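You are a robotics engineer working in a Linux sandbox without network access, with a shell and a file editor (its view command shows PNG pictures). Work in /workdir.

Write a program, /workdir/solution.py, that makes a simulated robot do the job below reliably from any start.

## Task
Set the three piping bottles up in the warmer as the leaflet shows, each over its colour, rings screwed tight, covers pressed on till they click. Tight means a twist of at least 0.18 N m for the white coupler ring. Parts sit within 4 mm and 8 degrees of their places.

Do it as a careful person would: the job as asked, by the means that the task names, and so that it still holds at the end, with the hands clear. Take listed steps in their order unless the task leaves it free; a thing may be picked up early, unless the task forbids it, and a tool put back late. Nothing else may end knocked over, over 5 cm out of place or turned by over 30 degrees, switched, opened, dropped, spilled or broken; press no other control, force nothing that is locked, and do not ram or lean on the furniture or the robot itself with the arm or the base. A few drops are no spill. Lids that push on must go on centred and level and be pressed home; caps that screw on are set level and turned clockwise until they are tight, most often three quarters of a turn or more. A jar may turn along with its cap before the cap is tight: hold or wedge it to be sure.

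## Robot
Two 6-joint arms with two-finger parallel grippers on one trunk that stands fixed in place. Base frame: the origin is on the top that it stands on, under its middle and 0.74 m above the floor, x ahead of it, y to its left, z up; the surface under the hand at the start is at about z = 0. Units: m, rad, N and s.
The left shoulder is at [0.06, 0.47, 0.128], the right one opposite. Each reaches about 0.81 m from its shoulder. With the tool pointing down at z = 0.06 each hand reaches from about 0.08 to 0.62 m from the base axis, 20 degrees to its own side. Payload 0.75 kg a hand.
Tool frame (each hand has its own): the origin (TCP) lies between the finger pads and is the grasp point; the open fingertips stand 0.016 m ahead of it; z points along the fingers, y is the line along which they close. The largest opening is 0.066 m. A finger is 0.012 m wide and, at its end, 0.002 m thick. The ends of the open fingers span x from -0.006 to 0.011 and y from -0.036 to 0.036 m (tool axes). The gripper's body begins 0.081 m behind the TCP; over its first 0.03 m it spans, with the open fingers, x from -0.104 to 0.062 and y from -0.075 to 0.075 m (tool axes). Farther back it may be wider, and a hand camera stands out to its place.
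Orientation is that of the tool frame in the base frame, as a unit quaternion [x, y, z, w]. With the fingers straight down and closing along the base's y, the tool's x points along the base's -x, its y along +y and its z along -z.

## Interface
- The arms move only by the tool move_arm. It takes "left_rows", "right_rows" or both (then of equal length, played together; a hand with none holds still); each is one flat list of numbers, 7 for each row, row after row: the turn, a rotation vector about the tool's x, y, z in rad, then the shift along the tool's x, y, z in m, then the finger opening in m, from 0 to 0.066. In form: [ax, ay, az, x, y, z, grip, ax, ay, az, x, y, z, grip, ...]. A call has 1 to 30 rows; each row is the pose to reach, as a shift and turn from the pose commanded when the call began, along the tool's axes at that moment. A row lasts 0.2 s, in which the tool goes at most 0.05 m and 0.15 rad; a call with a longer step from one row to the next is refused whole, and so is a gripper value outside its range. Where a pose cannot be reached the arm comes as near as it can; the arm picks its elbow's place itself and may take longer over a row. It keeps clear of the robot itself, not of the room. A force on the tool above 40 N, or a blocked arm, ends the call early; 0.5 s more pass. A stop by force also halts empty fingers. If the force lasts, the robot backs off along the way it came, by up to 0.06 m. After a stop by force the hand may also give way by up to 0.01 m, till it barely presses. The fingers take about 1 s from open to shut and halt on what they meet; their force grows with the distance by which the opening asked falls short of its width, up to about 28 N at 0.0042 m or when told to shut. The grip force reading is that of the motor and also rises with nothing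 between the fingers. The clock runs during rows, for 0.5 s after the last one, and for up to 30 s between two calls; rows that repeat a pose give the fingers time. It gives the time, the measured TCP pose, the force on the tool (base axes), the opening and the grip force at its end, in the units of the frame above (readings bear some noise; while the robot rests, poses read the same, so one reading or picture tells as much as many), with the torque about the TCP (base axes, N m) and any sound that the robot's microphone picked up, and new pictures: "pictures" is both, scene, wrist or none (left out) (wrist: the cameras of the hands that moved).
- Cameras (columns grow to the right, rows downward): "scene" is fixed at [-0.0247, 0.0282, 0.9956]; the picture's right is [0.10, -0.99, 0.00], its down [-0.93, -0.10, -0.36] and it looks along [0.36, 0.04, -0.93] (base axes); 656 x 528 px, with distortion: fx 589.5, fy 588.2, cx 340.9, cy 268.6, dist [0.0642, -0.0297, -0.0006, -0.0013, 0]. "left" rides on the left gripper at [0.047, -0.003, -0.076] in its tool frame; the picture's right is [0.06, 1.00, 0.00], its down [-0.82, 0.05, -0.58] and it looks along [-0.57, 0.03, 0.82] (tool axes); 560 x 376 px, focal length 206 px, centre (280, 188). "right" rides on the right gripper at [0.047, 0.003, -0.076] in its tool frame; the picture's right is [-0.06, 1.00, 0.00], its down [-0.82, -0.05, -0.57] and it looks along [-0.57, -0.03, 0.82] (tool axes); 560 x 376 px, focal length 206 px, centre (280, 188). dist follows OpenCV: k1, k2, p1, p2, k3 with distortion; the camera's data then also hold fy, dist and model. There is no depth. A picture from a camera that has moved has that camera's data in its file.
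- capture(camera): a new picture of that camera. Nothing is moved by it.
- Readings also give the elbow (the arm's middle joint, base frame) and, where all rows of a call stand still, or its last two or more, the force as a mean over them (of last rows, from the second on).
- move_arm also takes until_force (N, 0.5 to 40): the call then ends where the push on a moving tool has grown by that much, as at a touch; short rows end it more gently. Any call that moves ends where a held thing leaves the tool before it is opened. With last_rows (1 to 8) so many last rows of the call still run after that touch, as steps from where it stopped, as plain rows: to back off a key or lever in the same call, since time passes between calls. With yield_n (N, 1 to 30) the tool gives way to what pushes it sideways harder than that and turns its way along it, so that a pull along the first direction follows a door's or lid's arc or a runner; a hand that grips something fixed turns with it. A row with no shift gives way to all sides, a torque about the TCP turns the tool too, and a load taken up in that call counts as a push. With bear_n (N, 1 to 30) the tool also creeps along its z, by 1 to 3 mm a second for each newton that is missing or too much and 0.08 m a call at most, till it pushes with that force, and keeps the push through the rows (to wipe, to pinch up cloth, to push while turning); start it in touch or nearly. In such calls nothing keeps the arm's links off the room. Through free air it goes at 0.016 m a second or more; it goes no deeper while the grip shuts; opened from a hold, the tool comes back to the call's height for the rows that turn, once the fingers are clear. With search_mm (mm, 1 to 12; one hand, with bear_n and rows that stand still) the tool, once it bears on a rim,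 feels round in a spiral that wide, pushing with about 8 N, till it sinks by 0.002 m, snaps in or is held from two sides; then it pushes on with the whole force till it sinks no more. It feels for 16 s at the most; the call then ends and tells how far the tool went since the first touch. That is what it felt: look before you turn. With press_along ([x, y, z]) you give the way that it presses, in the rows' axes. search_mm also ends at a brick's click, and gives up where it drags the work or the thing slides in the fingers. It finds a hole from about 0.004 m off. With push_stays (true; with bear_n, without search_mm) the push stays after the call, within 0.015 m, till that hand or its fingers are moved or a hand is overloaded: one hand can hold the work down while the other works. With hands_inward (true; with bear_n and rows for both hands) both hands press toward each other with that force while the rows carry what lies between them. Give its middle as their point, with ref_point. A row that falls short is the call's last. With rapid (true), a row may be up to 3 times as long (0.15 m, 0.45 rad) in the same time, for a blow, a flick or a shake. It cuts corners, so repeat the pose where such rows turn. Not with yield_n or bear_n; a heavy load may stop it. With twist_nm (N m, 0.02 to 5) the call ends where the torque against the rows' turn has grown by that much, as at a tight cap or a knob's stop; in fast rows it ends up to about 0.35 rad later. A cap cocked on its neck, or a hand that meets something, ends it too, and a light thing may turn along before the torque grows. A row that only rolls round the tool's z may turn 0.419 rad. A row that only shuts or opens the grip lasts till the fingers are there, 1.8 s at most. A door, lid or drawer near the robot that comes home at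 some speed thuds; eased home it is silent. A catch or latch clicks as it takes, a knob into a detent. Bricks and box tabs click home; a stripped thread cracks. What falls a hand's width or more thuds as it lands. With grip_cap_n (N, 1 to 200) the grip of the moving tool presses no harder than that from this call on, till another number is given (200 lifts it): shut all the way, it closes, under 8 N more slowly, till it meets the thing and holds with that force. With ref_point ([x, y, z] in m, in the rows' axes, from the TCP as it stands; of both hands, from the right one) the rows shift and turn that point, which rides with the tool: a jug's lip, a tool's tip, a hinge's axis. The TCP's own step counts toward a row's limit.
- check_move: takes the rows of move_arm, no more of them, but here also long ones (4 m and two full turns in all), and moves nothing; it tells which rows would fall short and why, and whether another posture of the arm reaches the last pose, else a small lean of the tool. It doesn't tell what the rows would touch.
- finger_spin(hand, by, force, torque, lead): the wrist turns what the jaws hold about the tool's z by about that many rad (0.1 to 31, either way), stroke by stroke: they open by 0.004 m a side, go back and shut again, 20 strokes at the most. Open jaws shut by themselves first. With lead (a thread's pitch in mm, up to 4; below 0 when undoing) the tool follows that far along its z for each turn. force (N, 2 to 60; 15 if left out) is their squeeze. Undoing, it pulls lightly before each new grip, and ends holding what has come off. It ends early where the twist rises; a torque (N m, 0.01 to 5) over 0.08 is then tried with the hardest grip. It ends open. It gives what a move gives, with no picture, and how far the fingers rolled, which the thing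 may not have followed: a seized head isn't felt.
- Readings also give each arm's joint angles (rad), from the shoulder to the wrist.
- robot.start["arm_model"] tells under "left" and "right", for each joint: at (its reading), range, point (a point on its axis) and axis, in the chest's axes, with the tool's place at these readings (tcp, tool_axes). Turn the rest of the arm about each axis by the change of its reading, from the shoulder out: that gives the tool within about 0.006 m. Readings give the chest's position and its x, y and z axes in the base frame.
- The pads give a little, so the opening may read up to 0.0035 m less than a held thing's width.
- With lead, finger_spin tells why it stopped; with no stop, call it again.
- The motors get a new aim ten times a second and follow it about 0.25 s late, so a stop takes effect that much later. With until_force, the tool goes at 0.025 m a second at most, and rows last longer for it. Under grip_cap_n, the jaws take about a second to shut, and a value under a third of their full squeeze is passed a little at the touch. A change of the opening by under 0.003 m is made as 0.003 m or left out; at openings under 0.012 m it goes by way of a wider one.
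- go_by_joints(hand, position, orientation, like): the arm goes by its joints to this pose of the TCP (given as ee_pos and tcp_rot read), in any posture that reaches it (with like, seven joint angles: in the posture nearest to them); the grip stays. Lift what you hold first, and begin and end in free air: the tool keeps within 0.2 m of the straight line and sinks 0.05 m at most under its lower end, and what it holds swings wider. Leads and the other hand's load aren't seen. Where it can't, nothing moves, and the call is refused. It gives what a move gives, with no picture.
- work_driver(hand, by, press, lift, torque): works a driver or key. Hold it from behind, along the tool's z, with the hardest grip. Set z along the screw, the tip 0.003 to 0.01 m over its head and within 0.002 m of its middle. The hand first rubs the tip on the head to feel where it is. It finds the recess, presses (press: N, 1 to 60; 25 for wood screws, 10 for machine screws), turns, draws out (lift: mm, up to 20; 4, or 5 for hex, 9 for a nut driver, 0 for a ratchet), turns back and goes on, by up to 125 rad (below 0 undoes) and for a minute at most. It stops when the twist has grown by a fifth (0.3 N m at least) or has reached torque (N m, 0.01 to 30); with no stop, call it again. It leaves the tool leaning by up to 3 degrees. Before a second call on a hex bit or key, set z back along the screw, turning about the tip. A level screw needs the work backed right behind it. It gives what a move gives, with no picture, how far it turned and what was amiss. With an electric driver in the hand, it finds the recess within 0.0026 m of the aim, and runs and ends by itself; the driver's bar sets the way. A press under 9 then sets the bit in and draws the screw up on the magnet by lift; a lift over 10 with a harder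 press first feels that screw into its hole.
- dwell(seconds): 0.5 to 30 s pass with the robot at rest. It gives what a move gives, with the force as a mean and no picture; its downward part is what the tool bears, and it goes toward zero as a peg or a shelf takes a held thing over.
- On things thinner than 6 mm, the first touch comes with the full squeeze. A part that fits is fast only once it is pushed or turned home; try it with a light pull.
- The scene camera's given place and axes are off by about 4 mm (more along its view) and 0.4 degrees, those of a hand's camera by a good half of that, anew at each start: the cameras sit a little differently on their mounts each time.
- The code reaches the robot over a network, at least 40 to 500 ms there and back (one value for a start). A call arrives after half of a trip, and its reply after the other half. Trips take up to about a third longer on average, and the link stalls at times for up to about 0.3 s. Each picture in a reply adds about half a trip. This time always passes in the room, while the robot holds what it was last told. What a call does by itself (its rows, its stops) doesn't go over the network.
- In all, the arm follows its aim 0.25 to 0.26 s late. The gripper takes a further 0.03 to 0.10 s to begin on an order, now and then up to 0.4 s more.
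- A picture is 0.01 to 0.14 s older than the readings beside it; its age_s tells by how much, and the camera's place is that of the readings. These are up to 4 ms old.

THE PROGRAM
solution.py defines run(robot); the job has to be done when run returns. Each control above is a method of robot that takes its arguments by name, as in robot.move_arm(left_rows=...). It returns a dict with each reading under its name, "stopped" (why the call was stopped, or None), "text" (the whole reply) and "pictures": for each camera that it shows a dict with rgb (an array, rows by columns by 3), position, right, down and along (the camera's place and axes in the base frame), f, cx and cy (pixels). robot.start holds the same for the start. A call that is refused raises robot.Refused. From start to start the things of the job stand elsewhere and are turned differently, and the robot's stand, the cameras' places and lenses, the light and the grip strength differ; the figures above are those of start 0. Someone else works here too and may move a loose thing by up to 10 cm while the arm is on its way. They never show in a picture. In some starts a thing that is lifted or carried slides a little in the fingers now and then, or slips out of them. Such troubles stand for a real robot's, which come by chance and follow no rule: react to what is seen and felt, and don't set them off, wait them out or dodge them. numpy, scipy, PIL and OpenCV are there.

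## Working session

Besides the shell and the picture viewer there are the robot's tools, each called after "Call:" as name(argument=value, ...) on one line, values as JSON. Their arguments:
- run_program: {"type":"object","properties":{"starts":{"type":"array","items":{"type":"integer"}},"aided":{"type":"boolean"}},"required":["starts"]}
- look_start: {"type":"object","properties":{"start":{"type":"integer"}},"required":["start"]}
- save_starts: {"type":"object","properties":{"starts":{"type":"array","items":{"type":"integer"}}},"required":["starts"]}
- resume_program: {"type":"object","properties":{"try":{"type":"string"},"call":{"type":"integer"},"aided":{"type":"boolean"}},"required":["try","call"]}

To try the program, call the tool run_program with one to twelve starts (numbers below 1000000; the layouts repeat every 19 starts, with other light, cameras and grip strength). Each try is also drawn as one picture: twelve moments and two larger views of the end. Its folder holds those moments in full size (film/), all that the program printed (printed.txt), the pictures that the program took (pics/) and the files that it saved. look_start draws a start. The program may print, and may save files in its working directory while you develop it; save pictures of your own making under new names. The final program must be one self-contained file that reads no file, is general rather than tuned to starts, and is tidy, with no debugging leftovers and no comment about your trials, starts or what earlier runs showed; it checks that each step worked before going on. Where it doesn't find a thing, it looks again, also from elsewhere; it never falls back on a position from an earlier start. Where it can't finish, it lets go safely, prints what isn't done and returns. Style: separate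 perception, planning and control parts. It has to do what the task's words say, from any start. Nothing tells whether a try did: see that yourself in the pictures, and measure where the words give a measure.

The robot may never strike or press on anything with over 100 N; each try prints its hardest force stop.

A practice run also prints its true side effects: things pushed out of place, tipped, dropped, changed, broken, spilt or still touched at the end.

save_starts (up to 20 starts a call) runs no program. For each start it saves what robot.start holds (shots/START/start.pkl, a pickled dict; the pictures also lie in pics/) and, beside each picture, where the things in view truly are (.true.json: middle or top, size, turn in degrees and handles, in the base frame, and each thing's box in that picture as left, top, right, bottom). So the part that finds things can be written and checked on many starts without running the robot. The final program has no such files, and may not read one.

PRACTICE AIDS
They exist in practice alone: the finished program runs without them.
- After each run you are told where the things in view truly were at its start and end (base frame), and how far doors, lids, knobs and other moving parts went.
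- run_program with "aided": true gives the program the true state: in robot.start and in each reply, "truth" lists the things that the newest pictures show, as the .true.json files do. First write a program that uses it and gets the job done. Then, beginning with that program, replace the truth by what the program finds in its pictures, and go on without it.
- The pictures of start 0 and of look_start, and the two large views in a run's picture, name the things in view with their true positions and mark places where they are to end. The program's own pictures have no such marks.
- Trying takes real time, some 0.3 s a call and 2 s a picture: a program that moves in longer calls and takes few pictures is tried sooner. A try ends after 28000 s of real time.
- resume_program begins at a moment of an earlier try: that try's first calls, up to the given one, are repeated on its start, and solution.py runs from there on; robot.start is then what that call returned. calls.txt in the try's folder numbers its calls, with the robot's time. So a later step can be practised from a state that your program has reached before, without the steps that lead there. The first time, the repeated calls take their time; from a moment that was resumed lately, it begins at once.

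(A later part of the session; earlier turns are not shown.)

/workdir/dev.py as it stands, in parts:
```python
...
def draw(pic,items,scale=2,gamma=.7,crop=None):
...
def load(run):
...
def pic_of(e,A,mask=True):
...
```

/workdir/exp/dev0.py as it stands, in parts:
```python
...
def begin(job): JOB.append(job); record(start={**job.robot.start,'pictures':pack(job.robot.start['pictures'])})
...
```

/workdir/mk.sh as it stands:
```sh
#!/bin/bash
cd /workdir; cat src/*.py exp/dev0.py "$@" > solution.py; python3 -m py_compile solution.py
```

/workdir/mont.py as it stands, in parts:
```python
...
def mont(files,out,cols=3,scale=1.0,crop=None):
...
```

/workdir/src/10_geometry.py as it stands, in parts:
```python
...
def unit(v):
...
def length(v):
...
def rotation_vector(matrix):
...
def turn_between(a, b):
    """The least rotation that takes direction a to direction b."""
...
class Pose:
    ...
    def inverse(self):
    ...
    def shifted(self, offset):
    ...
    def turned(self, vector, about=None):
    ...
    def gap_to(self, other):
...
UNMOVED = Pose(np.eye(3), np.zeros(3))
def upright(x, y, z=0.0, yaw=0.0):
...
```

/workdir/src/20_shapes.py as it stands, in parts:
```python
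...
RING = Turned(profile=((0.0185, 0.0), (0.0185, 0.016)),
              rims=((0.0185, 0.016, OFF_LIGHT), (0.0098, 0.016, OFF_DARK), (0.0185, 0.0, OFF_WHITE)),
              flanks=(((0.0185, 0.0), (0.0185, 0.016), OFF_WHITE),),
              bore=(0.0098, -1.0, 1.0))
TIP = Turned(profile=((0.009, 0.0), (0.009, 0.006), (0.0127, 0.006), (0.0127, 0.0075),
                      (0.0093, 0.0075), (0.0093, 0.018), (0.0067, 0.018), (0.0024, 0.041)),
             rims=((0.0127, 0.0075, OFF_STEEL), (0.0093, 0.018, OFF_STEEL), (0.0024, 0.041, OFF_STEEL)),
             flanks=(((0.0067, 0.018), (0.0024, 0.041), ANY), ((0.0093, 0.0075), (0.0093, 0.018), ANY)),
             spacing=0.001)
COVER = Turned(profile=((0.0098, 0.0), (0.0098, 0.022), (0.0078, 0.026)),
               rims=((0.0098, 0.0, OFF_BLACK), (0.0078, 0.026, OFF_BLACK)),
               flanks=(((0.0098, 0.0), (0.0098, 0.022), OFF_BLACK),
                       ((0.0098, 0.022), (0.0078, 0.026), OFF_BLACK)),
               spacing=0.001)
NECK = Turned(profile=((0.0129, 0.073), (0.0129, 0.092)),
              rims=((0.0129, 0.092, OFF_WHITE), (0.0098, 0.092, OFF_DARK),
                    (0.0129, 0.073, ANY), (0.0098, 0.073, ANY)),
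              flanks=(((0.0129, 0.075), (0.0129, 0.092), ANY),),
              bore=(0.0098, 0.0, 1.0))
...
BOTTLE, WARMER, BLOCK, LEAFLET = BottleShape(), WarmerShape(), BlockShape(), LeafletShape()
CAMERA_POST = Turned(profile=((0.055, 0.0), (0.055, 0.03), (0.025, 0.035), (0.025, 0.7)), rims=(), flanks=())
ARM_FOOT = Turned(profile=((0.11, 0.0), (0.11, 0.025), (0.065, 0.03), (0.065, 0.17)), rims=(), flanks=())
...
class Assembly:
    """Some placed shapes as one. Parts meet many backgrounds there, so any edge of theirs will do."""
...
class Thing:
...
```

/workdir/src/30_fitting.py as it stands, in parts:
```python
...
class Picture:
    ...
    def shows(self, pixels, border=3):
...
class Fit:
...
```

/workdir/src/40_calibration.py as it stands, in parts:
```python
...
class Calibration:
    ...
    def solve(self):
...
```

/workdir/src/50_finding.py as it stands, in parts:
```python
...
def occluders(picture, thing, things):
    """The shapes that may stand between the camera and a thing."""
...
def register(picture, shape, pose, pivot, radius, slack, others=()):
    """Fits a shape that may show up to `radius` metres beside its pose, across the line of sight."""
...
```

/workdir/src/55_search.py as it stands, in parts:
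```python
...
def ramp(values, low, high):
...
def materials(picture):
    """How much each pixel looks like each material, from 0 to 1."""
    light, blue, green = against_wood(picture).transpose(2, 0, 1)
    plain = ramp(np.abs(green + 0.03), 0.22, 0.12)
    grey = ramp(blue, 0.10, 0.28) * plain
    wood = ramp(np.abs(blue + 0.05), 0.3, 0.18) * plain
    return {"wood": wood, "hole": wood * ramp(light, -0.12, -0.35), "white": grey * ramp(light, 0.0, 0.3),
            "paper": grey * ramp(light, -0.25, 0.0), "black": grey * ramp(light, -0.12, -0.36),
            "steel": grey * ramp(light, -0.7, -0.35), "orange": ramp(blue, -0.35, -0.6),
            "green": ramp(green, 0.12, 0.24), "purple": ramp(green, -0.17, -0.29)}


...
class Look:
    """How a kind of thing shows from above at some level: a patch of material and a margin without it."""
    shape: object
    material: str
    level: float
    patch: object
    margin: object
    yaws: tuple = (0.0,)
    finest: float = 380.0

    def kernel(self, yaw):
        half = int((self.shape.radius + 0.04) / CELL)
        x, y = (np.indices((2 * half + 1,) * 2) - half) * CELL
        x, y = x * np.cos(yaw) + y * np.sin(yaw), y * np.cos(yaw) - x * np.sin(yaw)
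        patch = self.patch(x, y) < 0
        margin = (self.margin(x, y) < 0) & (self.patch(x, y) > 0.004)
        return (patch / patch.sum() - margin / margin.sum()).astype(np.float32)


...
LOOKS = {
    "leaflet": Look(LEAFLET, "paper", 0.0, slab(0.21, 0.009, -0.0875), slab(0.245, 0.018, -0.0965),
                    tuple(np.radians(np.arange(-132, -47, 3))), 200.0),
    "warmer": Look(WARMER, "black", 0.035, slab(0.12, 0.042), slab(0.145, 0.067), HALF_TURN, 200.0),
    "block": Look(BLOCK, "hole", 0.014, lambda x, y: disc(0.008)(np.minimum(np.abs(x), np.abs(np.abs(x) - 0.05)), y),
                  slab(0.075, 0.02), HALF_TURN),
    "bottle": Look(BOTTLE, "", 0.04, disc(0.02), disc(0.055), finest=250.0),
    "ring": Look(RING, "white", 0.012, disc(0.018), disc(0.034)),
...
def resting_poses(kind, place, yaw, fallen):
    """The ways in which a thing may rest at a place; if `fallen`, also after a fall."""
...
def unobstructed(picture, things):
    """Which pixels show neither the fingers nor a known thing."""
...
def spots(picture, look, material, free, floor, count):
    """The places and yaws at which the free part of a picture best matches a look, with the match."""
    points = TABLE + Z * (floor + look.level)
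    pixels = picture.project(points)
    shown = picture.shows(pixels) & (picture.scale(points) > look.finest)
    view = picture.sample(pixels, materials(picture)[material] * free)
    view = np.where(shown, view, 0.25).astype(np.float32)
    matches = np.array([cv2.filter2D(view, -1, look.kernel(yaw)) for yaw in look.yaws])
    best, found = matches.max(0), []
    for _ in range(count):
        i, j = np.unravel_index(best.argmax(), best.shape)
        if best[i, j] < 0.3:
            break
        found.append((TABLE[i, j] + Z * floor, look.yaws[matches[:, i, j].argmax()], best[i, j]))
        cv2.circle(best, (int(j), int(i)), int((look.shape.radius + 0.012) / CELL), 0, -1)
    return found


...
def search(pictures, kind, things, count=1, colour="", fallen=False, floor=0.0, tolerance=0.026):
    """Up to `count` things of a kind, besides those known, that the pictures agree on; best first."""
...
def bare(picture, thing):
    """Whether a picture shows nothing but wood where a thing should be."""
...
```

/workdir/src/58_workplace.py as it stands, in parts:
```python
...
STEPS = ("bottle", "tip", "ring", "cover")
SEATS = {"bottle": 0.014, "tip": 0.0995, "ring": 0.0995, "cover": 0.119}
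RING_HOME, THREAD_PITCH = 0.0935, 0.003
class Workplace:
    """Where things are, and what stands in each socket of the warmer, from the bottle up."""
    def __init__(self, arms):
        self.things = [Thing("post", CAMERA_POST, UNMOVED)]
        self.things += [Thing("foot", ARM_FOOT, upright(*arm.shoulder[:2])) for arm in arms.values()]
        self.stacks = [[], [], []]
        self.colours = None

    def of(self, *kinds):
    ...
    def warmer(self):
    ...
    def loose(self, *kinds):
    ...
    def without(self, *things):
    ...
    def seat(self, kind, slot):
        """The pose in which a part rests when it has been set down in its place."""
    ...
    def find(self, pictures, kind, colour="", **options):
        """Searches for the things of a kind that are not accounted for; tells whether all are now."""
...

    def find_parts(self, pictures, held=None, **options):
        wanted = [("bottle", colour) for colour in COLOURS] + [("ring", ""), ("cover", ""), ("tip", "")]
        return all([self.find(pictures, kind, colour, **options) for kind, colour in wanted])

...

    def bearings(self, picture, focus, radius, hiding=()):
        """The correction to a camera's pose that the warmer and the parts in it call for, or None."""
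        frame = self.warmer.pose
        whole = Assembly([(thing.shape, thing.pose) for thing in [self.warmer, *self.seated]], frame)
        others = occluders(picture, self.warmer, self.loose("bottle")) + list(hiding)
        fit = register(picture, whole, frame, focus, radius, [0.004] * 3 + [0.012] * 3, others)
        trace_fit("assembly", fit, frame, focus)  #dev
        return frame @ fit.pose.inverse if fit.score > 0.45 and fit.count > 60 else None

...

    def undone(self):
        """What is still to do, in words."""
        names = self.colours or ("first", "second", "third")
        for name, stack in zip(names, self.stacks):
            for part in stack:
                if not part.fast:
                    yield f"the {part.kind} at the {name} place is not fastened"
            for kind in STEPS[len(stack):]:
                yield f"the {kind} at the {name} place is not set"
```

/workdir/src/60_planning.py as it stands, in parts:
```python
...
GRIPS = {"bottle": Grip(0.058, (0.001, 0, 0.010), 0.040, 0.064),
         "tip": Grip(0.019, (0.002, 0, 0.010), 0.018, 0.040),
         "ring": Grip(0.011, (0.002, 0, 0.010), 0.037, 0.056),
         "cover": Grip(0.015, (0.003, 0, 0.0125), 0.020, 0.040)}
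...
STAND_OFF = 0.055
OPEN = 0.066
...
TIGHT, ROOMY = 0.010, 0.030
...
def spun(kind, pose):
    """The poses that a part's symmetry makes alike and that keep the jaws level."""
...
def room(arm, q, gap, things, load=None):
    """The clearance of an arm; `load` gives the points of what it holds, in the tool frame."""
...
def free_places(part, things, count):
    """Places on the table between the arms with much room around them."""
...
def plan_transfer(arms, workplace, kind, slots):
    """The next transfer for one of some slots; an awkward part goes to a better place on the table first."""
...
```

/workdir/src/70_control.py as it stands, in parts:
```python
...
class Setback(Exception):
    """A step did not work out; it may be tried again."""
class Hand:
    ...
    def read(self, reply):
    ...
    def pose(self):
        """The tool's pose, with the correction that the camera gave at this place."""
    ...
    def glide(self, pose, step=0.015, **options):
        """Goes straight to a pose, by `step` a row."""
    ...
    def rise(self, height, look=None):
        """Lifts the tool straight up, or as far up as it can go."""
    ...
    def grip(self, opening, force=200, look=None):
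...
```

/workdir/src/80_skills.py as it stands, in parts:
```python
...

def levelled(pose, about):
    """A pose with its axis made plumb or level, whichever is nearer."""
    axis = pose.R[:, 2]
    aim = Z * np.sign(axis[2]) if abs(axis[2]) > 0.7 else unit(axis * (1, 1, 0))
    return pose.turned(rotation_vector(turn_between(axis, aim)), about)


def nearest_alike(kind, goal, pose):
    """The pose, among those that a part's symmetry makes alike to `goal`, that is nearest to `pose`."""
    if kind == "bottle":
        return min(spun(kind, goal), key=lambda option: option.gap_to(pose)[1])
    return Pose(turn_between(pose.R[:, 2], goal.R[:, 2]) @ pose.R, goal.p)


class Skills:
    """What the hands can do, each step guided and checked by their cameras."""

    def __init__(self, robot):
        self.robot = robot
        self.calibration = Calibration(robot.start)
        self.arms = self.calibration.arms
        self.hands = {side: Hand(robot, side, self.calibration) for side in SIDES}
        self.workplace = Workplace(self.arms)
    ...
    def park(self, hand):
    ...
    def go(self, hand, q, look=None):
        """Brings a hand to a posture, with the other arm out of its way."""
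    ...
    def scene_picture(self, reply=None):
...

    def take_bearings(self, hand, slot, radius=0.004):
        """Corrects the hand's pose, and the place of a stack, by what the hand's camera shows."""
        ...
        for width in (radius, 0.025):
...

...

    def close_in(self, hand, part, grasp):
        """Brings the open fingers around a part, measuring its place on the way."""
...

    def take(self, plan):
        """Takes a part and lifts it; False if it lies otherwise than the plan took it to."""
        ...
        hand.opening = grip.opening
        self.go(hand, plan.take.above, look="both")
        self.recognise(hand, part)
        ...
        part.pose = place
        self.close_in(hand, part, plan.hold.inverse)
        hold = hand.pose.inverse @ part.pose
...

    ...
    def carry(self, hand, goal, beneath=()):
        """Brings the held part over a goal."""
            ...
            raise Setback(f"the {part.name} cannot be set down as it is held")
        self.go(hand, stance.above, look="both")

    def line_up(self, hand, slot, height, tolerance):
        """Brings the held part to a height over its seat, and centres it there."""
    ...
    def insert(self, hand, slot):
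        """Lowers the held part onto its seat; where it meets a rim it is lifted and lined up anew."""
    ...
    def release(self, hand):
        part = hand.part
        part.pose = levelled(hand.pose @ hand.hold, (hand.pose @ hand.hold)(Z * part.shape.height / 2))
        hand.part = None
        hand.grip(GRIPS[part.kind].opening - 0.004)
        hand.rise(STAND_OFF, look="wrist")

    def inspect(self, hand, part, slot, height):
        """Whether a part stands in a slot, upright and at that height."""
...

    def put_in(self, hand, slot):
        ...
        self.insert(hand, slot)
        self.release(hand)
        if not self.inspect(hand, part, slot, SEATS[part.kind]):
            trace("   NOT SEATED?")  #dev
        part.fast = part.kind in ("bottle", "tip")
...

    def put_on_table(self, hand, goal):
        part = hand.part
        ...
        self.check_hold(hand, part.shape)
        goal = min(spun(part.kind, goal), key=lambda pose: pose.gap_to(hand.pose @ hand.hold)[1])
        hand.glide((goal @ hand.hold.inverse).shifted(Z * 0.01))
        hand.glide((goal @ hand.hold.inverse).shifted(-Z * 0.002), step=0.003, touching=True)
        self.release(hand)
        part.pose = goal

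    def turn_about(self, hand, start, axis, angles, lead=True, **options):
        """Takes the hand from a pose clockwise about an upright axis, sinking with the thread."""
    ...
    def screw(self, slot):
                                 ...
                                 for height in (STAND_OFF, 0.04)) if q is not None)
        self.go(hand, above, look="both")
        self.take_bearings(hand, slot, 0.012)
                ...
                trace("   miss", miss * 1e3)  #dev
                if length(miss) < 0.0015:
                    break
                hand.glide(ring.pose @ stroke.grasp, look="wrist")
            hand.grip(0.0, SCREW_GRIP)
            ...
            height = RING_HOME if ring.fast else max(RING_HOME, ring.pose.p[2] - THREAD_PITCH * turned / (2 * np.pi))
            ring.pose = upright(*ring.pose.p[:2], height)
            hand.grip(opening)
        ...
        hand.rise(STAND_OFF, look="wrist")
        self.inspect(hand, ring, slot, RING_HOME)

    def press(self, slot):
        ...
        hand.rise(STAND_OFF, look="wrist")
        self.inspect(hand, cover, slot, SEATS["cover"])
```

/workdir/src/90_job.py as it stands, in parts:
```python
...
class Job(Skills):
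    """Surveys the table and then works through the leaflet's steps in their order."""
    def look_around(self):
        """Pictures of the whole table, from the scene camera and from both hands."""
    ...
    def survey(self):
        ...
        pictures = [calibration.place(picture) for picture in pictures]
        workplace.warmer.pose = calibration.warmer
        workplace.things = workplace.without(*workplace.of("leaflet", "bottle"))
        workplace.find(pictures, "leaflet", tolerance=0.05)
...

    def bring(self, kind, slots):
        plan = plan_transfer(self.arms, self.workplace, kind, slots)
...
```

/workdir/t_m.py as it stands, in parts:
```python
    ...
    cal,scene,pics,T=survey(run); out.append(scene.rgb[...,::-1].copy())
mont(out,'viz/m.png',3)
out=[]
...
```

```bash
cd /workdir; cat >> dev.py <<'E'
def trace(*a): print(*a)
def trace_found(*a): pass
def trace_fit(what,fit,expected,point): print('   fit',what,'%.2f n=%d'%(fit.score,fit.count),((fit.pose@expected.inverse)(point)-point)*1e3,np.degrees(rotation_vector(fit.pose.R@expected.R.T)))
SH=dict(warmer=WARMER,bottle=BOTTLE,tip=TIP,ring=RING,cover=COVER,block=BLOCK,leaflet=LEAFLET,post=CAMERA_POST,foot=ARM_FOOT)
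def place_of(e,A):
    W=Workplace(A); j=e['job']; W.things=[Thing(k,SH[k],Pose(R,p),c,f) for k,c,R,p,f in j['things']]; W.stacks=[[W.things[i] for i in s] for s in j['stacks']]; W.colours=j['colours']; return W
def show(run,calls,cols=3,scale=1.2,fits=True,out='viz/m.png'):
    L,A=load(run); ims=[]
    for n in calls:
        e=L[n]; P,T=pic_of(e,A); P.pose=Pose(*e['job']['hands'][e['side']][4])@P.pose
        im=draw(P,[],scale=scale); cv2.putText(im,str(n)+' '+e['tag'],(5,18),0,.6,(0,255,255),1); ims.append(im)
    mont(ims,out,cols)
E
cat > t_x.py <<'E'
from dev import *
L,A=load('017_start47'); e=L[25]; P,T=pic_of(e,A); W=place_of(e,A); part=[t for t in W.things if t.colour=='orange'][0]; O=W.without(part)
print(spots(P,LOOKS['bottle'],'orange',unobstructed(P,O),0,4))
m=materials(P); mont([draw(P,[],1)]+[np.repeat((m[k]*255).astype(np.uint8)[...,None],3,2) for k in('orange','wood','white')],'viz/m.png',2,1.5)
E
python3 t_x.py; tail -42 runs/017_start42/log.txt | cut -c1-170
```

```text
[(array([0.32, 0.47, 0.  ]), 0.0, np.float32(0.40516275))]
   line up 0.045 [-0.  -0.1  0. ] [-0.1  0.2  0. ]
   line up 0.013 [ -0.   -0.1 -32. ] [-0.1  0.2  0. ]
107 glide<line_up<insert l t=293 [326.7 222.2 131.4] F [-0.3, 0.5, 2.1] Tz -0.02 gap 0.0353   | ring [327 224 120] y-31.0 t0
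   fit assembly 0.75 n=347 [ 0.2 -0.3  0.2] [-0.   0.4 -0.2]
   fit stack 0.51 n=75 [ 0.3  0.1 -0. ] [-0.  -0.1  0. ]
   fit held near 0.79 n=119 [-0.1  0.1  0.1] [-0.   0.1  0. ]
   line up 0.013 [1.6 0.2 1.6] [-0.   0.2 -0. ]
108 glide<line_up<insert l t=294 [328.6 223.1 132.5] F [-2.5, 3.4, -2.3] Tz -0.01 gap 0.0353   | ring [329 225 121] y-31.0 t0
   fit assembly 0.77 n=359 [ 0.2 -0.1  0.5] [ 0.1  0.2 -0.2]
   fit stack 0.62 n=84 [ 0.1 -0.1 -0.1] [ 0. -0.  0.]
   fit held near 0.76 n=120 [-0.   0.1  0.2] [0.  0.1 0. ]
   line up 0.013 [-0.2 -0.7  0.7] [0.2 0.2 0. ]
109 glide<insert<put_in l t=297 [327.5 223.  119.4] F [-0.5, 0.2, 5.4] Tz -0.01 gap 0.0353   | tip [328 225 120] y-138.0 t0
   fit assembly 0.72 n=374 [-0.8  0.6 -1.6] [-0.5 -0.1  0.8]
   fit stack 0.61 n=94 [-0.2  0.4  0.4] [ 0.1 -0.1  0. ]
   fit held near 0.68 n=119 [-0.  -0.  -0.3] [-0.6 -0.8 -0. ]
   short of the seat by 0.9
110 grip<release<put_in l t=299 [329.1 221.5 121.5] F [1.8, -1.6, 1.0] Tz 0.04 gap 0.0524   
111 glide<rise<release l t=301 [329.3 221.1 177. ] F [1.4, -1.8, -3.1] Tz 0.0 gap 0.0524   | tip [327 224 120] y-140.0 t0
   fit assembly 0.58 n=488 [-0.5 -0.3 -0.8] [ 0.2 -1.3  0. ]
   fit stack 0.40 n=157 [-0.6  0.2  0.2] [0.1 0.1 0. ]
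   fit seated ring 0.87 n=149 [-0.4 -0.3  2.1] [-0.9  0.7  0. ]
112 go<screw<advance l t=305 [328.3 225.7 176.4] F [2.9, -2.8, 0.2] Tz -0.06 gap 0.0555   | tip [327 224 120] y-140.0 t0
   fit assembly 0.74 n=589 [-0.6 -0.6 -0.1] [ 0.1 -0.6 -0.3]
   fit stack 0.83 n=177 [-0.5 -0.1  0.7] [ 0.2 -0.1 -0. ]
113 glide<screw<advance l t=308 [328.  226.3 141.1] F [0.4, -1.0, 2.4] Tz 0.04 gap 0.0555   | tip [327 224 120] y-140.0 t0
   fit assembly 0.75 n=577 [ 0.3  0.6 -0.1] [ 0.1  0.2 -0. ]
   fit stack 0.72 n=216 [-0.3 -0.1  0.6] [0.3 0.  0. ]
   miss [  0.1  -0.5 -20.6]
114 glide<screw<advance l t=310 [326.2 225.1 120.2] F [0.9, -0.4, 1.7] Tz 0.03 gap 0.0555   | tip [327 224 120] y-140.0 t0
   fit assembly 0.72 n=562 [ 0.1 -0.2  0.8] [-0.2  0.3  0.2]
   fit stack 0.71 n=231 [-0.2 -0.   0.3] [ 0.3 -0.1  0. ]
   miss [ 1.5 -0.1  1.1]
115 glide<screw<advance l t=311 [327.4 223.5 120.2] F [-4.0, 3.0, -1.3] Tz 0.02 gap 0.0555   | tip [327 224 120] y-140.0 t0
   fit assembly 0.71 n=590 [ 0.2  0.5 -0.1] [ 0.1 -0.1  0.1]
   fit stack 0.71 n=241 [-0.1 -0.   0.2] [ 0.3 -0.1  0. ]
   miss [0.3 2.2 0.2]
116 glide<screw<advance l t=313 [328.4 225.6 120.3] F [3.7, -3.7, -1.4] Tz 0.03 gap 0.0555   | tip [327 224 120] y-140.0 t0
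117 grip<screw<advance l t=315 [327.8 226.6 119.9] F [3.2, -3.6, -0.7] Tz 0.03 gap 0.0357   
118 turn_about<screw<advance l t=321 [325.3 219.6 118.9] F [3.0, -3.2, 1.4] Tz 0.04 gap 0.0357   
119 grip<screw<advance l t=322 [324.8 220.  118.7] F [2.9, -3.8, 0.7] Tz 0.02 gap 0.0559   
SETBACK the left arm cannot reach there
```

View /workdir/viz/m.png

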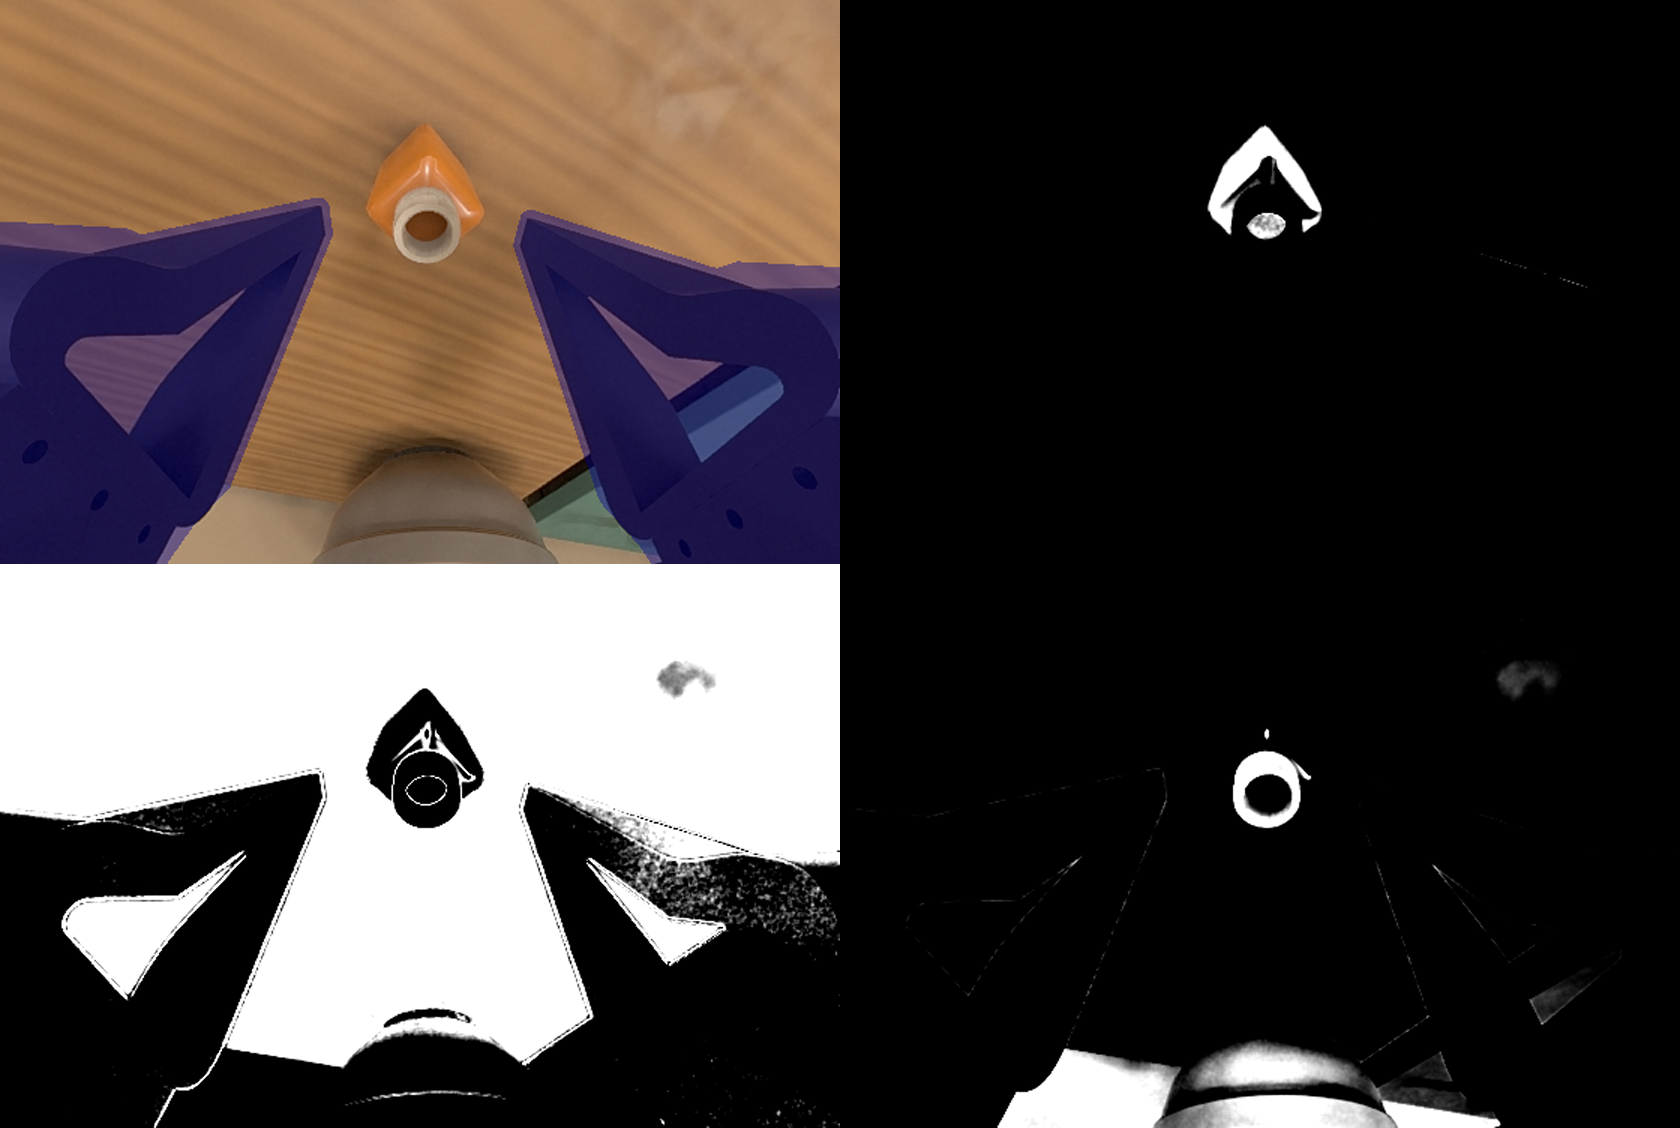

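```bash
cd /workdir; awk '/PLAN tip/{c++} c==1' runs/017_start42/log.txt | cut -c1-165; grep "short of\|hold vs\|seated\|NOT" runs/017_start42/log.txt
```

```text
PLAN tip [307.8  78.6  21.5] left slot 1 cost 0.0 lean -0
60 go<take<bring l t=196 [310.2  77.7  84.7] F [1.0, -0.5, 2.4] Tz -0.03 gap 0.0403   | tip [310  81  21] y82.0 t0
   fit recognised tip 0.42 n=0 [1.3 0.5 1.1] [ 0.  -0.3 -0. ]
   fit tip 0.56 n=137 [-0.2  0.3  1.3] [ 0.2  0.  -0. ]
   miss [ -0.   -0.3 -53.1]
61 glide<close_in<take l t=197 [310.6  75.3  56.3] F [0.4, -1.6, 3.2] Tz -0.01 gap 0.0403   | tip [310  81  21] y82.0 t0
   fit tip 0.56 n=144 [-0.5 -0.2  0.5] [-0.1 -0.2  0. ]
   miss [ -0.8   1.9 -24.5]
62 glide<close_in<take l t=199 [309.   77.8  31.2] F [0.1, 0.0, 2.1] Tz -0.03 gap 0.0403   | tip [310  81  21] y82.0 t0
   fit tip 0.59 n=160 [ 0.5 -0.  -0.6] [-0.3  0.  -0. ]
   miss [ 1.1 -0.5  0.4]
63 grip<take<bring l t=200 [309.   77.8  29.3] F [1.0, -2.7, 4.4] Tz -0.02 gap 0.0175   
64 glide<rise<take l t=202 [308.3  78.9  83.5] F [0.6, -1.3, -3.4] Tz -0.01 gap 0.0175   | tip [309  81  76] y82.0 t1
   fit held near 0.61 n=87 [ 0.2 -0.2  1.8] [-0.8 -0.3 -0. ]
   hold vs plan [-1.3  0.1 -2.2] [ 0.2 -1.1 -0.1]
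65 go<carry<put_in l t=204 [250.6 227.  181. ] F [1.9, -4.4, 0.3] Tz -0.03 gap 0.0175   | tip [251 229 173] y97.0 t1
   fit assembly 0.76 n=462 [ 1.3 -0.4  0.1] [1.  0.4 0.1]
   fit stack 0.73 n=120 [-0.  -0.   0.1] [-0.1  0.  -0. ]
   fit held near 0.78 n=89 [-0.2  0.2  0.4] [0.2 0.2 0. ]
   line up 0.025 [  2.9  -2.  -29.9] [ 1.3  0.4 -0. ]
66 glide<line_up<insert l t=206 [252.3 227.4 151.9] F [0.0, -0.3, 1.9] Tz 0.03 gap 0.0175   | tip [254 228 145] y97.0 t2
   fit assembly 0.76 n=383 [-0.8 -0.4  0. ] [ 0.1  0.3 -0.3]
   fit stack 0.68 n=90 [-0.2 -0.1  0.1] [-0.   0.1  0. ]
   fit held near 0.80 n=91 [-0.  -0.1 -0.1] [-0.  0. -0.]
   line up 0.025 [-1.2 -1.6 -0.9] [0.3 0.3 0. ]
   line up 0.01 [ -1.2  -1.6 -15.9] [0.3 0.3 0. ]
67 glide<line_up<insert l t=208 [251.6 225.2 136.9] F [0.4, 0.0, 2.9] Tz 0.01 gap 0.0175   | tip [253 226 129] y97.0 t2
   fit assembly 0.73 n=352 [-0.7 -0.4  0. ] [-0.2  0.1  0.3]
   fit stack 0.63 n=71 [ 0.1  0.3 -0.1] [-0.1 -0.1 -0. ]
   fit held near 0.78 n=89 [ 0.  0. -0.] [-0.  -0.1  0. ]
   line up 0.01 [-0.5  1.  -0.9] [-0.1  0.1 -0. ]
68 glide<line_up<insert l t=210 [251.5 225.3 136.3] F [2.3, -3.6, 0.3] Tz 0.04 gap 0.0175   | tip [252 226 129] y97.0 t2
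   fit assembly 0.72 n=355 [ 0.5 -0.3  0.2] [-0.  -0.2 -0.1]
   fit stack 0.63 n=67 [-0.6 -0.2 -0.1] [-0.1  0.   0. ]
   fit held near 0.74 n=90 [ 0. -0. -0.] [-0.1 -0.1 -0. ]
   line up 0.01 [ 0.1  0.6 -0.1] [-0.1 -0.   0. ]
69 glide<insert<put_in l t=212 [251.7 226.  127. ] F [-0.8, -0.5, 12.0] Tz -0.02 gap 0.0175   | tip [252 226 120] y98.0 t1
   fit assembly 0.75 n=326 [ 0.8 -0.1  1.9] [ 0.2 -0.4 -0.3]
   fit stack 0.73 n=51 [-0.  -0.2  0.2] [ 0.  0. -0.]
   fit held near 0.79 n=90 [-0.   0.1  0. ] [-0.4 -0.2  0. ]
   short of the seat by -0.9
70 grip<release<put_in l t=214 [251.1 226.2 125.2] F [1.5, -0.9, 1.3] Tz -0.06 gap 0.0353   
71 glide<rise<release l t=216 [252.1 226.8 179.7] F [-0.2, -0.7, -2.9] Tz -0.04 gap 0.0353   | tip [252 227 120] y98.0 t0
   fit assembly 0.74 n=518 [-0.2  0.9 -1.4] [0.1 0.3 0.4]
   fit stack 0.56 n=140 [-0.1 -0.1  0.1] [ 0.1  0.  -0. ]
   fit seated tip 0.63 n=136 [-0.6  1.2  2.9] [-2.   0.6 -0. ]
   hold vs plan [-0.9  0.1 -0.9] [0.5 0.1 0.4]
   short of the seat by -0.4
   fit seated purple bottle 0.56 n=219 [ 0.1 -1.7 -2.7] [ 1.9 -0.  -0.6]
   hold vs plan [ 0.7  0.1 -1.8] [ 0.1  0.7 -0.1]
   short of the seat by 0.6
   fit seated green bottle 0.72 n=210 [-0.1 -0.9  0.4] [ 0.5  0.8 -0.2]
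   hold vs plan [-1.5  0.1 -0.6] [-0.1  1.4 -0.8]
   short of the seat by 0.4
   fit seated orange bottle 0.77 n=209 [ 0.9 -0.4  0.5] [-0.4  1.1  0.1]
   hold vs plan [-1.3  0.1 -2.2] [ 0.2 -1.1 -0.1]
   short of the seat by -0.9
   fit seated tip 0.63 n=136 [-0.6  1.2  2.9] [-2.   0.6 -0. ]
   hold vs plan [-0.3  0.2 -1.8] [ 0.4 -1.4 -0.3]
   short of the seat by 0.1
   fit seated tip 0.67 n=140 [-0.   0.5 -0.3] [-0.5  1.8  0. ]
   hold vs plan [-0.6  0.1 -0.7] [ 0.3 -0.7  0.1]
   short of the seat by -0.8
   fit seated tip 0.62 n=153 [-0.4  0.8 -0.8] [-1.1  0.2  0. ]
   hold vs plan [-0.5  0.  -0.6] [-0.   0.1 -0.1]
   short of the seat by 0.9
   fit seated ring 0.87 n=149 [-0.4 -0.3  2.1] [-0.9  0.7  0. ]
```

```bash
cd /workdir; python3 - <<'E'
s=open('src/55_search.py').read()
s=s.replace('"orange": ramp(blue, -0.35, -0.6)','"orange": ramp(blue, -0.28, -0.5)')
s=s.replace('''    finest: float = 380.0
''','''    finest: float = 380.0
    gain: float = 1.0
''')
s=s.replace('finest=250.0),','finest=250.0, gain=1.6),')
s=s.replace('''    best, found = matches.max(0), []
''','''    best, found = matches.max(0) * look.gain, []
''')
s=s.replace("look.yaws[matches[:, i, j].argmax()], best[i, j]))","look.yaws[matches[:, i, j].argmax()], min(1.0, best[i, j])))")
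open('src/55_search.py','w').write(s)

s=open('src/58_workplace.py').read()
a=s.index('    def bearings'); b=s.index('    def undone')
s=s[:a]+'''    def watch(self, pictures, busy):
        """Finds again the loose parts, but for the one `busy`, that have left their places."""
        gone = [part for part in self.loose() if part is not busy and any(
            bare(picture, part) and (picture.side or not bare(self.overview, part)) for picture in pictures)]
        if gone: trace("   GONE", [(part.name, part.centre * 1e3) for part in gone])  #dev
        self.things = self.without(*gone)
        for part in gone:
            self.find(pictures, part.kind, part.colour)
        return bool(gone)

    def bearings(self, picture, focus, radius, held=(), unsure=None):
        """The shift and level turn of a camera that the warmer and its parts call for, or None."""
        frame, sure = self.warmer.pose, [part for part in self.seated if part is not unsure]
        whole = Assembly([(thing.shape, thing.pose) for thing in [self.warmer, *sure]], frame)
        others = occluders(picture, self.warmer, self.loose("bottle")) + list(held)
        others += [(unsure.shape, unsure.pose)] if unsure else []
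        fit = register(picture, whole, frame, focus, radius, [0.004] * 3 + [0.012] * 3, others)
        trace_fit("assembly", fit, frame, focus)  #dev
        if fit.score > 0.45 and fit.count > 60:
            seen = fit.pose(frame.inverse(focus))
            return UNMOVED.turned(-Z * rotation_vector(fit.pose.R @ frame.R.T)[2], seen).shifted(focus - seen)

    def centre_stack(self, picture, slot, held=()):
        """Measures where the top of a stack is, since a bottle has some play in its socket."""
        stack = self.stacks[slot]
        frame, neck = stack[0].pose, stack[0].pose(Z * NECK.height)
        top = Assembly([(NECK, frame)] + [(part.shape, part.pose) for part in stack[1:]], frame)
        others = [(part.shape, part.pose) for part in self.seated if part not in stack[1:]] + list(held)
        fit = register(picture, top, frame, neck, 0.002, (0.0015, 0.0015, 0.0004, 0.005, 0.005, 0.001), others)
        trace_fit("stack", fit, frame, neck)  #dev
        if fit.score > 0.45 and fit.count > 25:
            for part in stack:
                part.pose = part.pose.shifted((fit.pose(Z * NECK.height) - neck) * (1, 1, 0))

    def in_place(self, picture, part):
        """Whether a part in the warmer shows where it belongs, rather than tilted, raised or not at all."""
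        shape = Assembly([(part.shape, UNMOVED)], UNMOVED)
        others = [(thing.shape, thing.pose) for thing in [self.warmer, *self.seated] if thing is not part]
        snug = register(picture, shape, part.pose, part.centre, 0.002, (0.001, 0.001, 0.0006, 0.015, 0.015, 0.02), others)
        free = register(picture, shape, part.pose, part.centre, 0.008, (0.002, 0.002, 0.004, 0.1, 0.1, 0.05), others)
        trace_fit("snug " + part.name, snug, part.pose, part.centre); trace_fit("free " + part.name, free, part.pose, part.centre)  #dev
        shift, turn = part.pose.gap_to(free.pose)
        return snug.score > 0.35 and (free.score < snug.score + 0.1 or (shift < 0.004 and turn < 0.1))

'''+s[b:]
s=s.replace("        self.colours = None\n","        self.colours = self.overview = None\n")
s=s.replace("def find_parts(self, pictures, held=None, **options)","def find_parts(self, pictures, **options)")
open('src/58_workplace.py','w').write(s)

s=open('src/80_skills.py').read()
a=s.index('    def take_bearings'); b=s.index('    def close_in')
s=s[:a]+'''    def approach(self, hand, q, busy=None):
        """Goes to a posture over some work, and takes note of what was moved meanwhile."""
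        self.go(hand, q, look="both")
        self.workplace.watch([self.scene_picture(hand.reply), hand.picture()], busy)

    def take_bearings(self, hand, slot, radius=0.004, unsure=None):
        """Corrects the hand's pose, and the place of a stack, by what the hand's camera shows."""
        stack = self.workplace.stacks[slot]
        focus = stack[0].pose(Z * BOTTLE.height) if stack else self.workplace.seat("bottle", slot)(Z * 0.03)
        change = (self.workplace.bearings(hand.picture(), focus, radius, hand.load, unsure)
                  or self.workplace.bearings(hand.picture(), focus, 0.025, hand.load, unsure))
        if change is None:
            raise Setback("the warmer is not to be seen where it was")
        hand.bias = change @ hand.bias
        if stack and not unsure:
            self.workplace.centre_stack(hand.picture(), slot, hand.load)

    def recognise(self, hand, part):
        """Finds a part again from over it; which way round a cover lies is settled here."""
        picture, others = hand.picture(), self.workplace.without(part)
        fallen = (abs(part.pose.R[2, 2]) < 0.7) != (part.kind == "cover")
        found = search([picture], part.kind, others, 2, part.colour, fallen)
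        found = [thing for thing in found if length(thing.centre - part.centre) < 0.13]
        if not found:
            self.workplace.things.remove(part)
            self.workplace.find([self.scene_picture(hand.reply)], part.kind, part.colour)
            trace("   NOT RECOGNISED")  #dev
            return False
        thing = min(found, key=lambda thing: length(thing.centre - part.centre))
        trace_fit("recognised " + part.name, Fit(thing.pose, thing.debug[3], 0), part.pose, part.centre)  #dev
        part.pose = thing.pose
        if part.kind == "cover":
            twins = [thing.pose, thing.pose.turned(thing.pose.R[:, 0] * np.pi, thing.centre)]
            fits = [register(picture, COVER, pose, thing.centre, 0.001, (0.001, 0.001, 0.001, 0.01, 0.01, 0.1))
                    for pose in twins]
            trace("   ends", [round(f.score, 2) for f in fits])  #dev
            part.pose = max(fits, key=lambda fit: fit.score).pose
        return True

'''+s[b:]
a=s.index('        self.go(hand, plan.take.above, look="both")'); b=s.index('        self.close_in(hand, part, plan.hold.inverse)')
s=s[:a]+'''        self.approach(hand, plan.take.above, part)
        if not self.recognise(hand, part):
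            return False
        part.pose = nearest_spin(part.kind, levelled(part.pose, part.centre), plan.take.tool @ plan.hold)
        tool = part.pose @ plan.hold.inverse
        (shift, turn), q = plan.take.tool.gap_to(tool), hand.arm.solve(tool)
        if shift > 0.02 or turn > 0.25 or q is None:
            return False
        if room(hand.arm, q, grip.opening, self.workplace.without(part)) < TIGHT - 0.004:
            return False
'''+s[b:]
a=s.index('def levelled'); b=s.index('class Skills')
s=s[:a]+'''def levelled(pose, about):
    """A pose with its axis made plumb, or else with its axis and its y made level."""
    axis = pose.R[:, 2]
    if abs(axis[2]) > 0.7:
        return pose.turned(rotation_vector(turn_between(axis, Z * np.sign(axis[2]))), about)
    axis = unit(axis * (1, 1, 0))
    across = np.cross(Z, axis) * np.sign(np.cross(Z, axis) @ pose.R[:, 1] or 1)
    return pose.turned(rotation_vector(np.c_[np.cross(across, axis), across, axis] @ pose.R.T), about)


def nearest_spin(kind, goal, pose):
    """Among the poses that a part's symmetry makes alike to `goal`, the one nearest to `pose`."""
    if kind == "bottle" or abs(goal.R[2, 2]) < 0.7:
        return min(spun(kind, goal), key=lambda option: option.gap_to(pose)[1])
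    return Pose(turn_between(pose.R[:, 2], goal.R[:, 2]) @ pose.R, goal.p)


'''+s[b:]
s=s.replace('nearest_alike','nearest_spin')
s=s.replace('''        self.go(hand, stance.above, look="both")

    def line_up''','''        self.approach(hand, stance.above, part)

    def line_up''')
a=s.index('    def inspect'); b=s.index('    def put_on_table')
s=s[:a]+'''    def inspect(self, hand, slot):
        """Whether the uppermost part of a stack sits as it should."""
        part = self.workplace.stacks[slot][-1]
        self.take_bearings(hand, slot, unsure=part)
        good = self.workplace.in_place(hand.picture(), part)
        if not good: trace("   NOT IN PLACE")  #dev
        return good

    def put_in(self, hand, slot):
        part, stack = hand.part, self.workplace.stacks[slot]
        self.carry(hand, self.workplace.seat(part.kind, slot), stack)
        self.insert(hand, slot)
        part.pose = nearest_spin(part.kind, self.workplace.seat(part.kind, slot), hand.pose @ hand.hold)
        part.fast = part.kind in ("bottle", "tip")
        stack.append(part)
        self.release(hand)
        self.inspect(hand, slot)

'''+s[b:]
s=s.replace('''        part = hand.part
        part.pose = levelled(hand.pose @ hand.hold, (hand.pose @ hand.hold)(Z * part.shape.height / 2))
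        hand.part = None
        hand.grip(GRIPS[part.kind].opening - 0.004)
''','''        opening, hand.part = GRIPS[hand.part.kind].opening - 0.004, None
        hand.grip(opening)
''')
s=s.replace('''        goal = min(spun(part.kind, goal), key=lambda pose: pose.gap_to(hand.pose @ hand.hold)[1])
''','''        goal = nearest_spin(part.kind, goal, hand.pose @ hand.hold)
''')
s=s.replace('''        self.release(hand)
        part.pose = goal
''','''        part.pose = goal
        self.release(hand)
''')
s=s.replace("ring.pose = upright(*ring.pose.p[:2], height)","ring.pose = ring.pose.shifted(Z * (height - ring.pose.p[2]))")
s=s.replace("self.inspect(hand, ring, slot, RING_HOME)","self.inspect(hand, slot)").replace('self.inspect(hand, cover, slot, SEATS["cover"])','self.inspect(hand, slot)')
s=s.replace('''        self.go(hand, above, look="both")''','''        self.approach(hand, above)''').replace('''        self.go(hand, stance.above, look="both")
        for height, radius''','''        self.approach(hand, stance.above)
        for height, radius''')
s=s.replace("                if length(miss) < 0.0015:\n                    break\n                hand.glide(ring","                if length(miss) < 0.0025:\n                    break\n                hand.glide(ring")
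open('src/80_skills.py','w').write(s)

s=open('src/90_job.py').read()
s=s.replace('''        workplace.warmer.pose = calibration.warmer
        workplace.things''','''        workplace.warmer.pose, workplace.overview = calibration.warmer, pictures[0]
        workplace.things''')
a=s.index('    def bring(')
s=s[:a]+'''    def survey_again(self):
        """Looks anew for all loose parts, which may have been moved or have fallen."""
        workplace = self.workplace
        pictures = self.look_around()
        workplace.things, workplace.overview = workplace.without(*workplace.loose()), pictures[0]
        workplace.find_parts(pictures, fallen=True)

    def bring(self, kind, slots):
        if len(self.workplace.loose(kind)) < len(slots):
            self.survey_again()
        if len(self.workplace.loose(kind)) < len(slots):
            raise Setback(f"a {kind} was not found")
        plan = plan_transfer(self.arms, self.workplace, kind, slots)
        if plan is None:
            raise Setback(f"no way was found to bring a {kind} to its place")
        trace("PLAN", plan.part.name, plan.part.centre * 1e3, plan.side, "slot", plan.slot, "cost %.1f" % plan.cost, "lean %.0f" % np.degrees(np.arcsin(-plan.take.tool.R[2, 0])))  #dev
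        if self.take(plan):
            hand = self.hands[plan.side]
            if plan.slot is None:
                self.put_on_table(hand, plan.goal)
            else:
                self.put_in(hand, plan.slot)

    def advance(self):
        """Does the next thing that is open; False if there is none."""
        stacks = self.workplace.stacks
        for slot, stack in enumerate(stacks):
            if stack and not stack[-1].fast:
                (self.screw if stack[-1].kind == "ring" else self.press)(slot)
                return True
        level = min(len(stack) for stack in stacks)
        if level < len(STEPS):
            self.bring(STEPS[level], [slot for slot, stack in enumerate(stacks) if len(stack) == level])
        return level < len(STEPS)

    def recover(self):
        """Gets the hands clear and empty after a setback."""
        for hand in self.hands.values():
            if hand.part:
                hand.grip(0.0)
                if hand.gap < GRIPS[hand.part.kind].width - 0.007:
                    self.workplace.things.remove(hand.part)
                    hand.part = None
            if not hand.part and hand.gap < 0.05:
                hand.grip(min(OPEN, hand.gap + 0.016))
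            if hand.pose.p[2] < 0.2:
                hand.rise(STAND_OFF)
            if hand.part:
                spot = free_places(hand.part, self.workplace.things, 1)[0]
                self.put_on_table(hand, resting_poses(hand.part.kind, spot, 0.0, False)[0])


def run(robot):
    job = Job(robot)
    begin(job)  #dev
    job.survey()
    troubled, setbacks = False, 0
    for _ in range(50):
        try:
            if troubled:
                job.recover()
            troubled = False
            if not job.advance():
                break
        except Setback as setback:
            print(str(setback)[:150])
            trace("SETBACK", setback)  #dev
            troubled, setbacks = True, setbacks + 1
            if setbacks > 3:
                break
    for hand in job.hands.values():
        job.park(hand)
    print("Not done:", len(list(job.workplace.undone())))
'''
open('src/90_job.py','w').write(s)
E
./mk.sh
```

```text
(no output)
```

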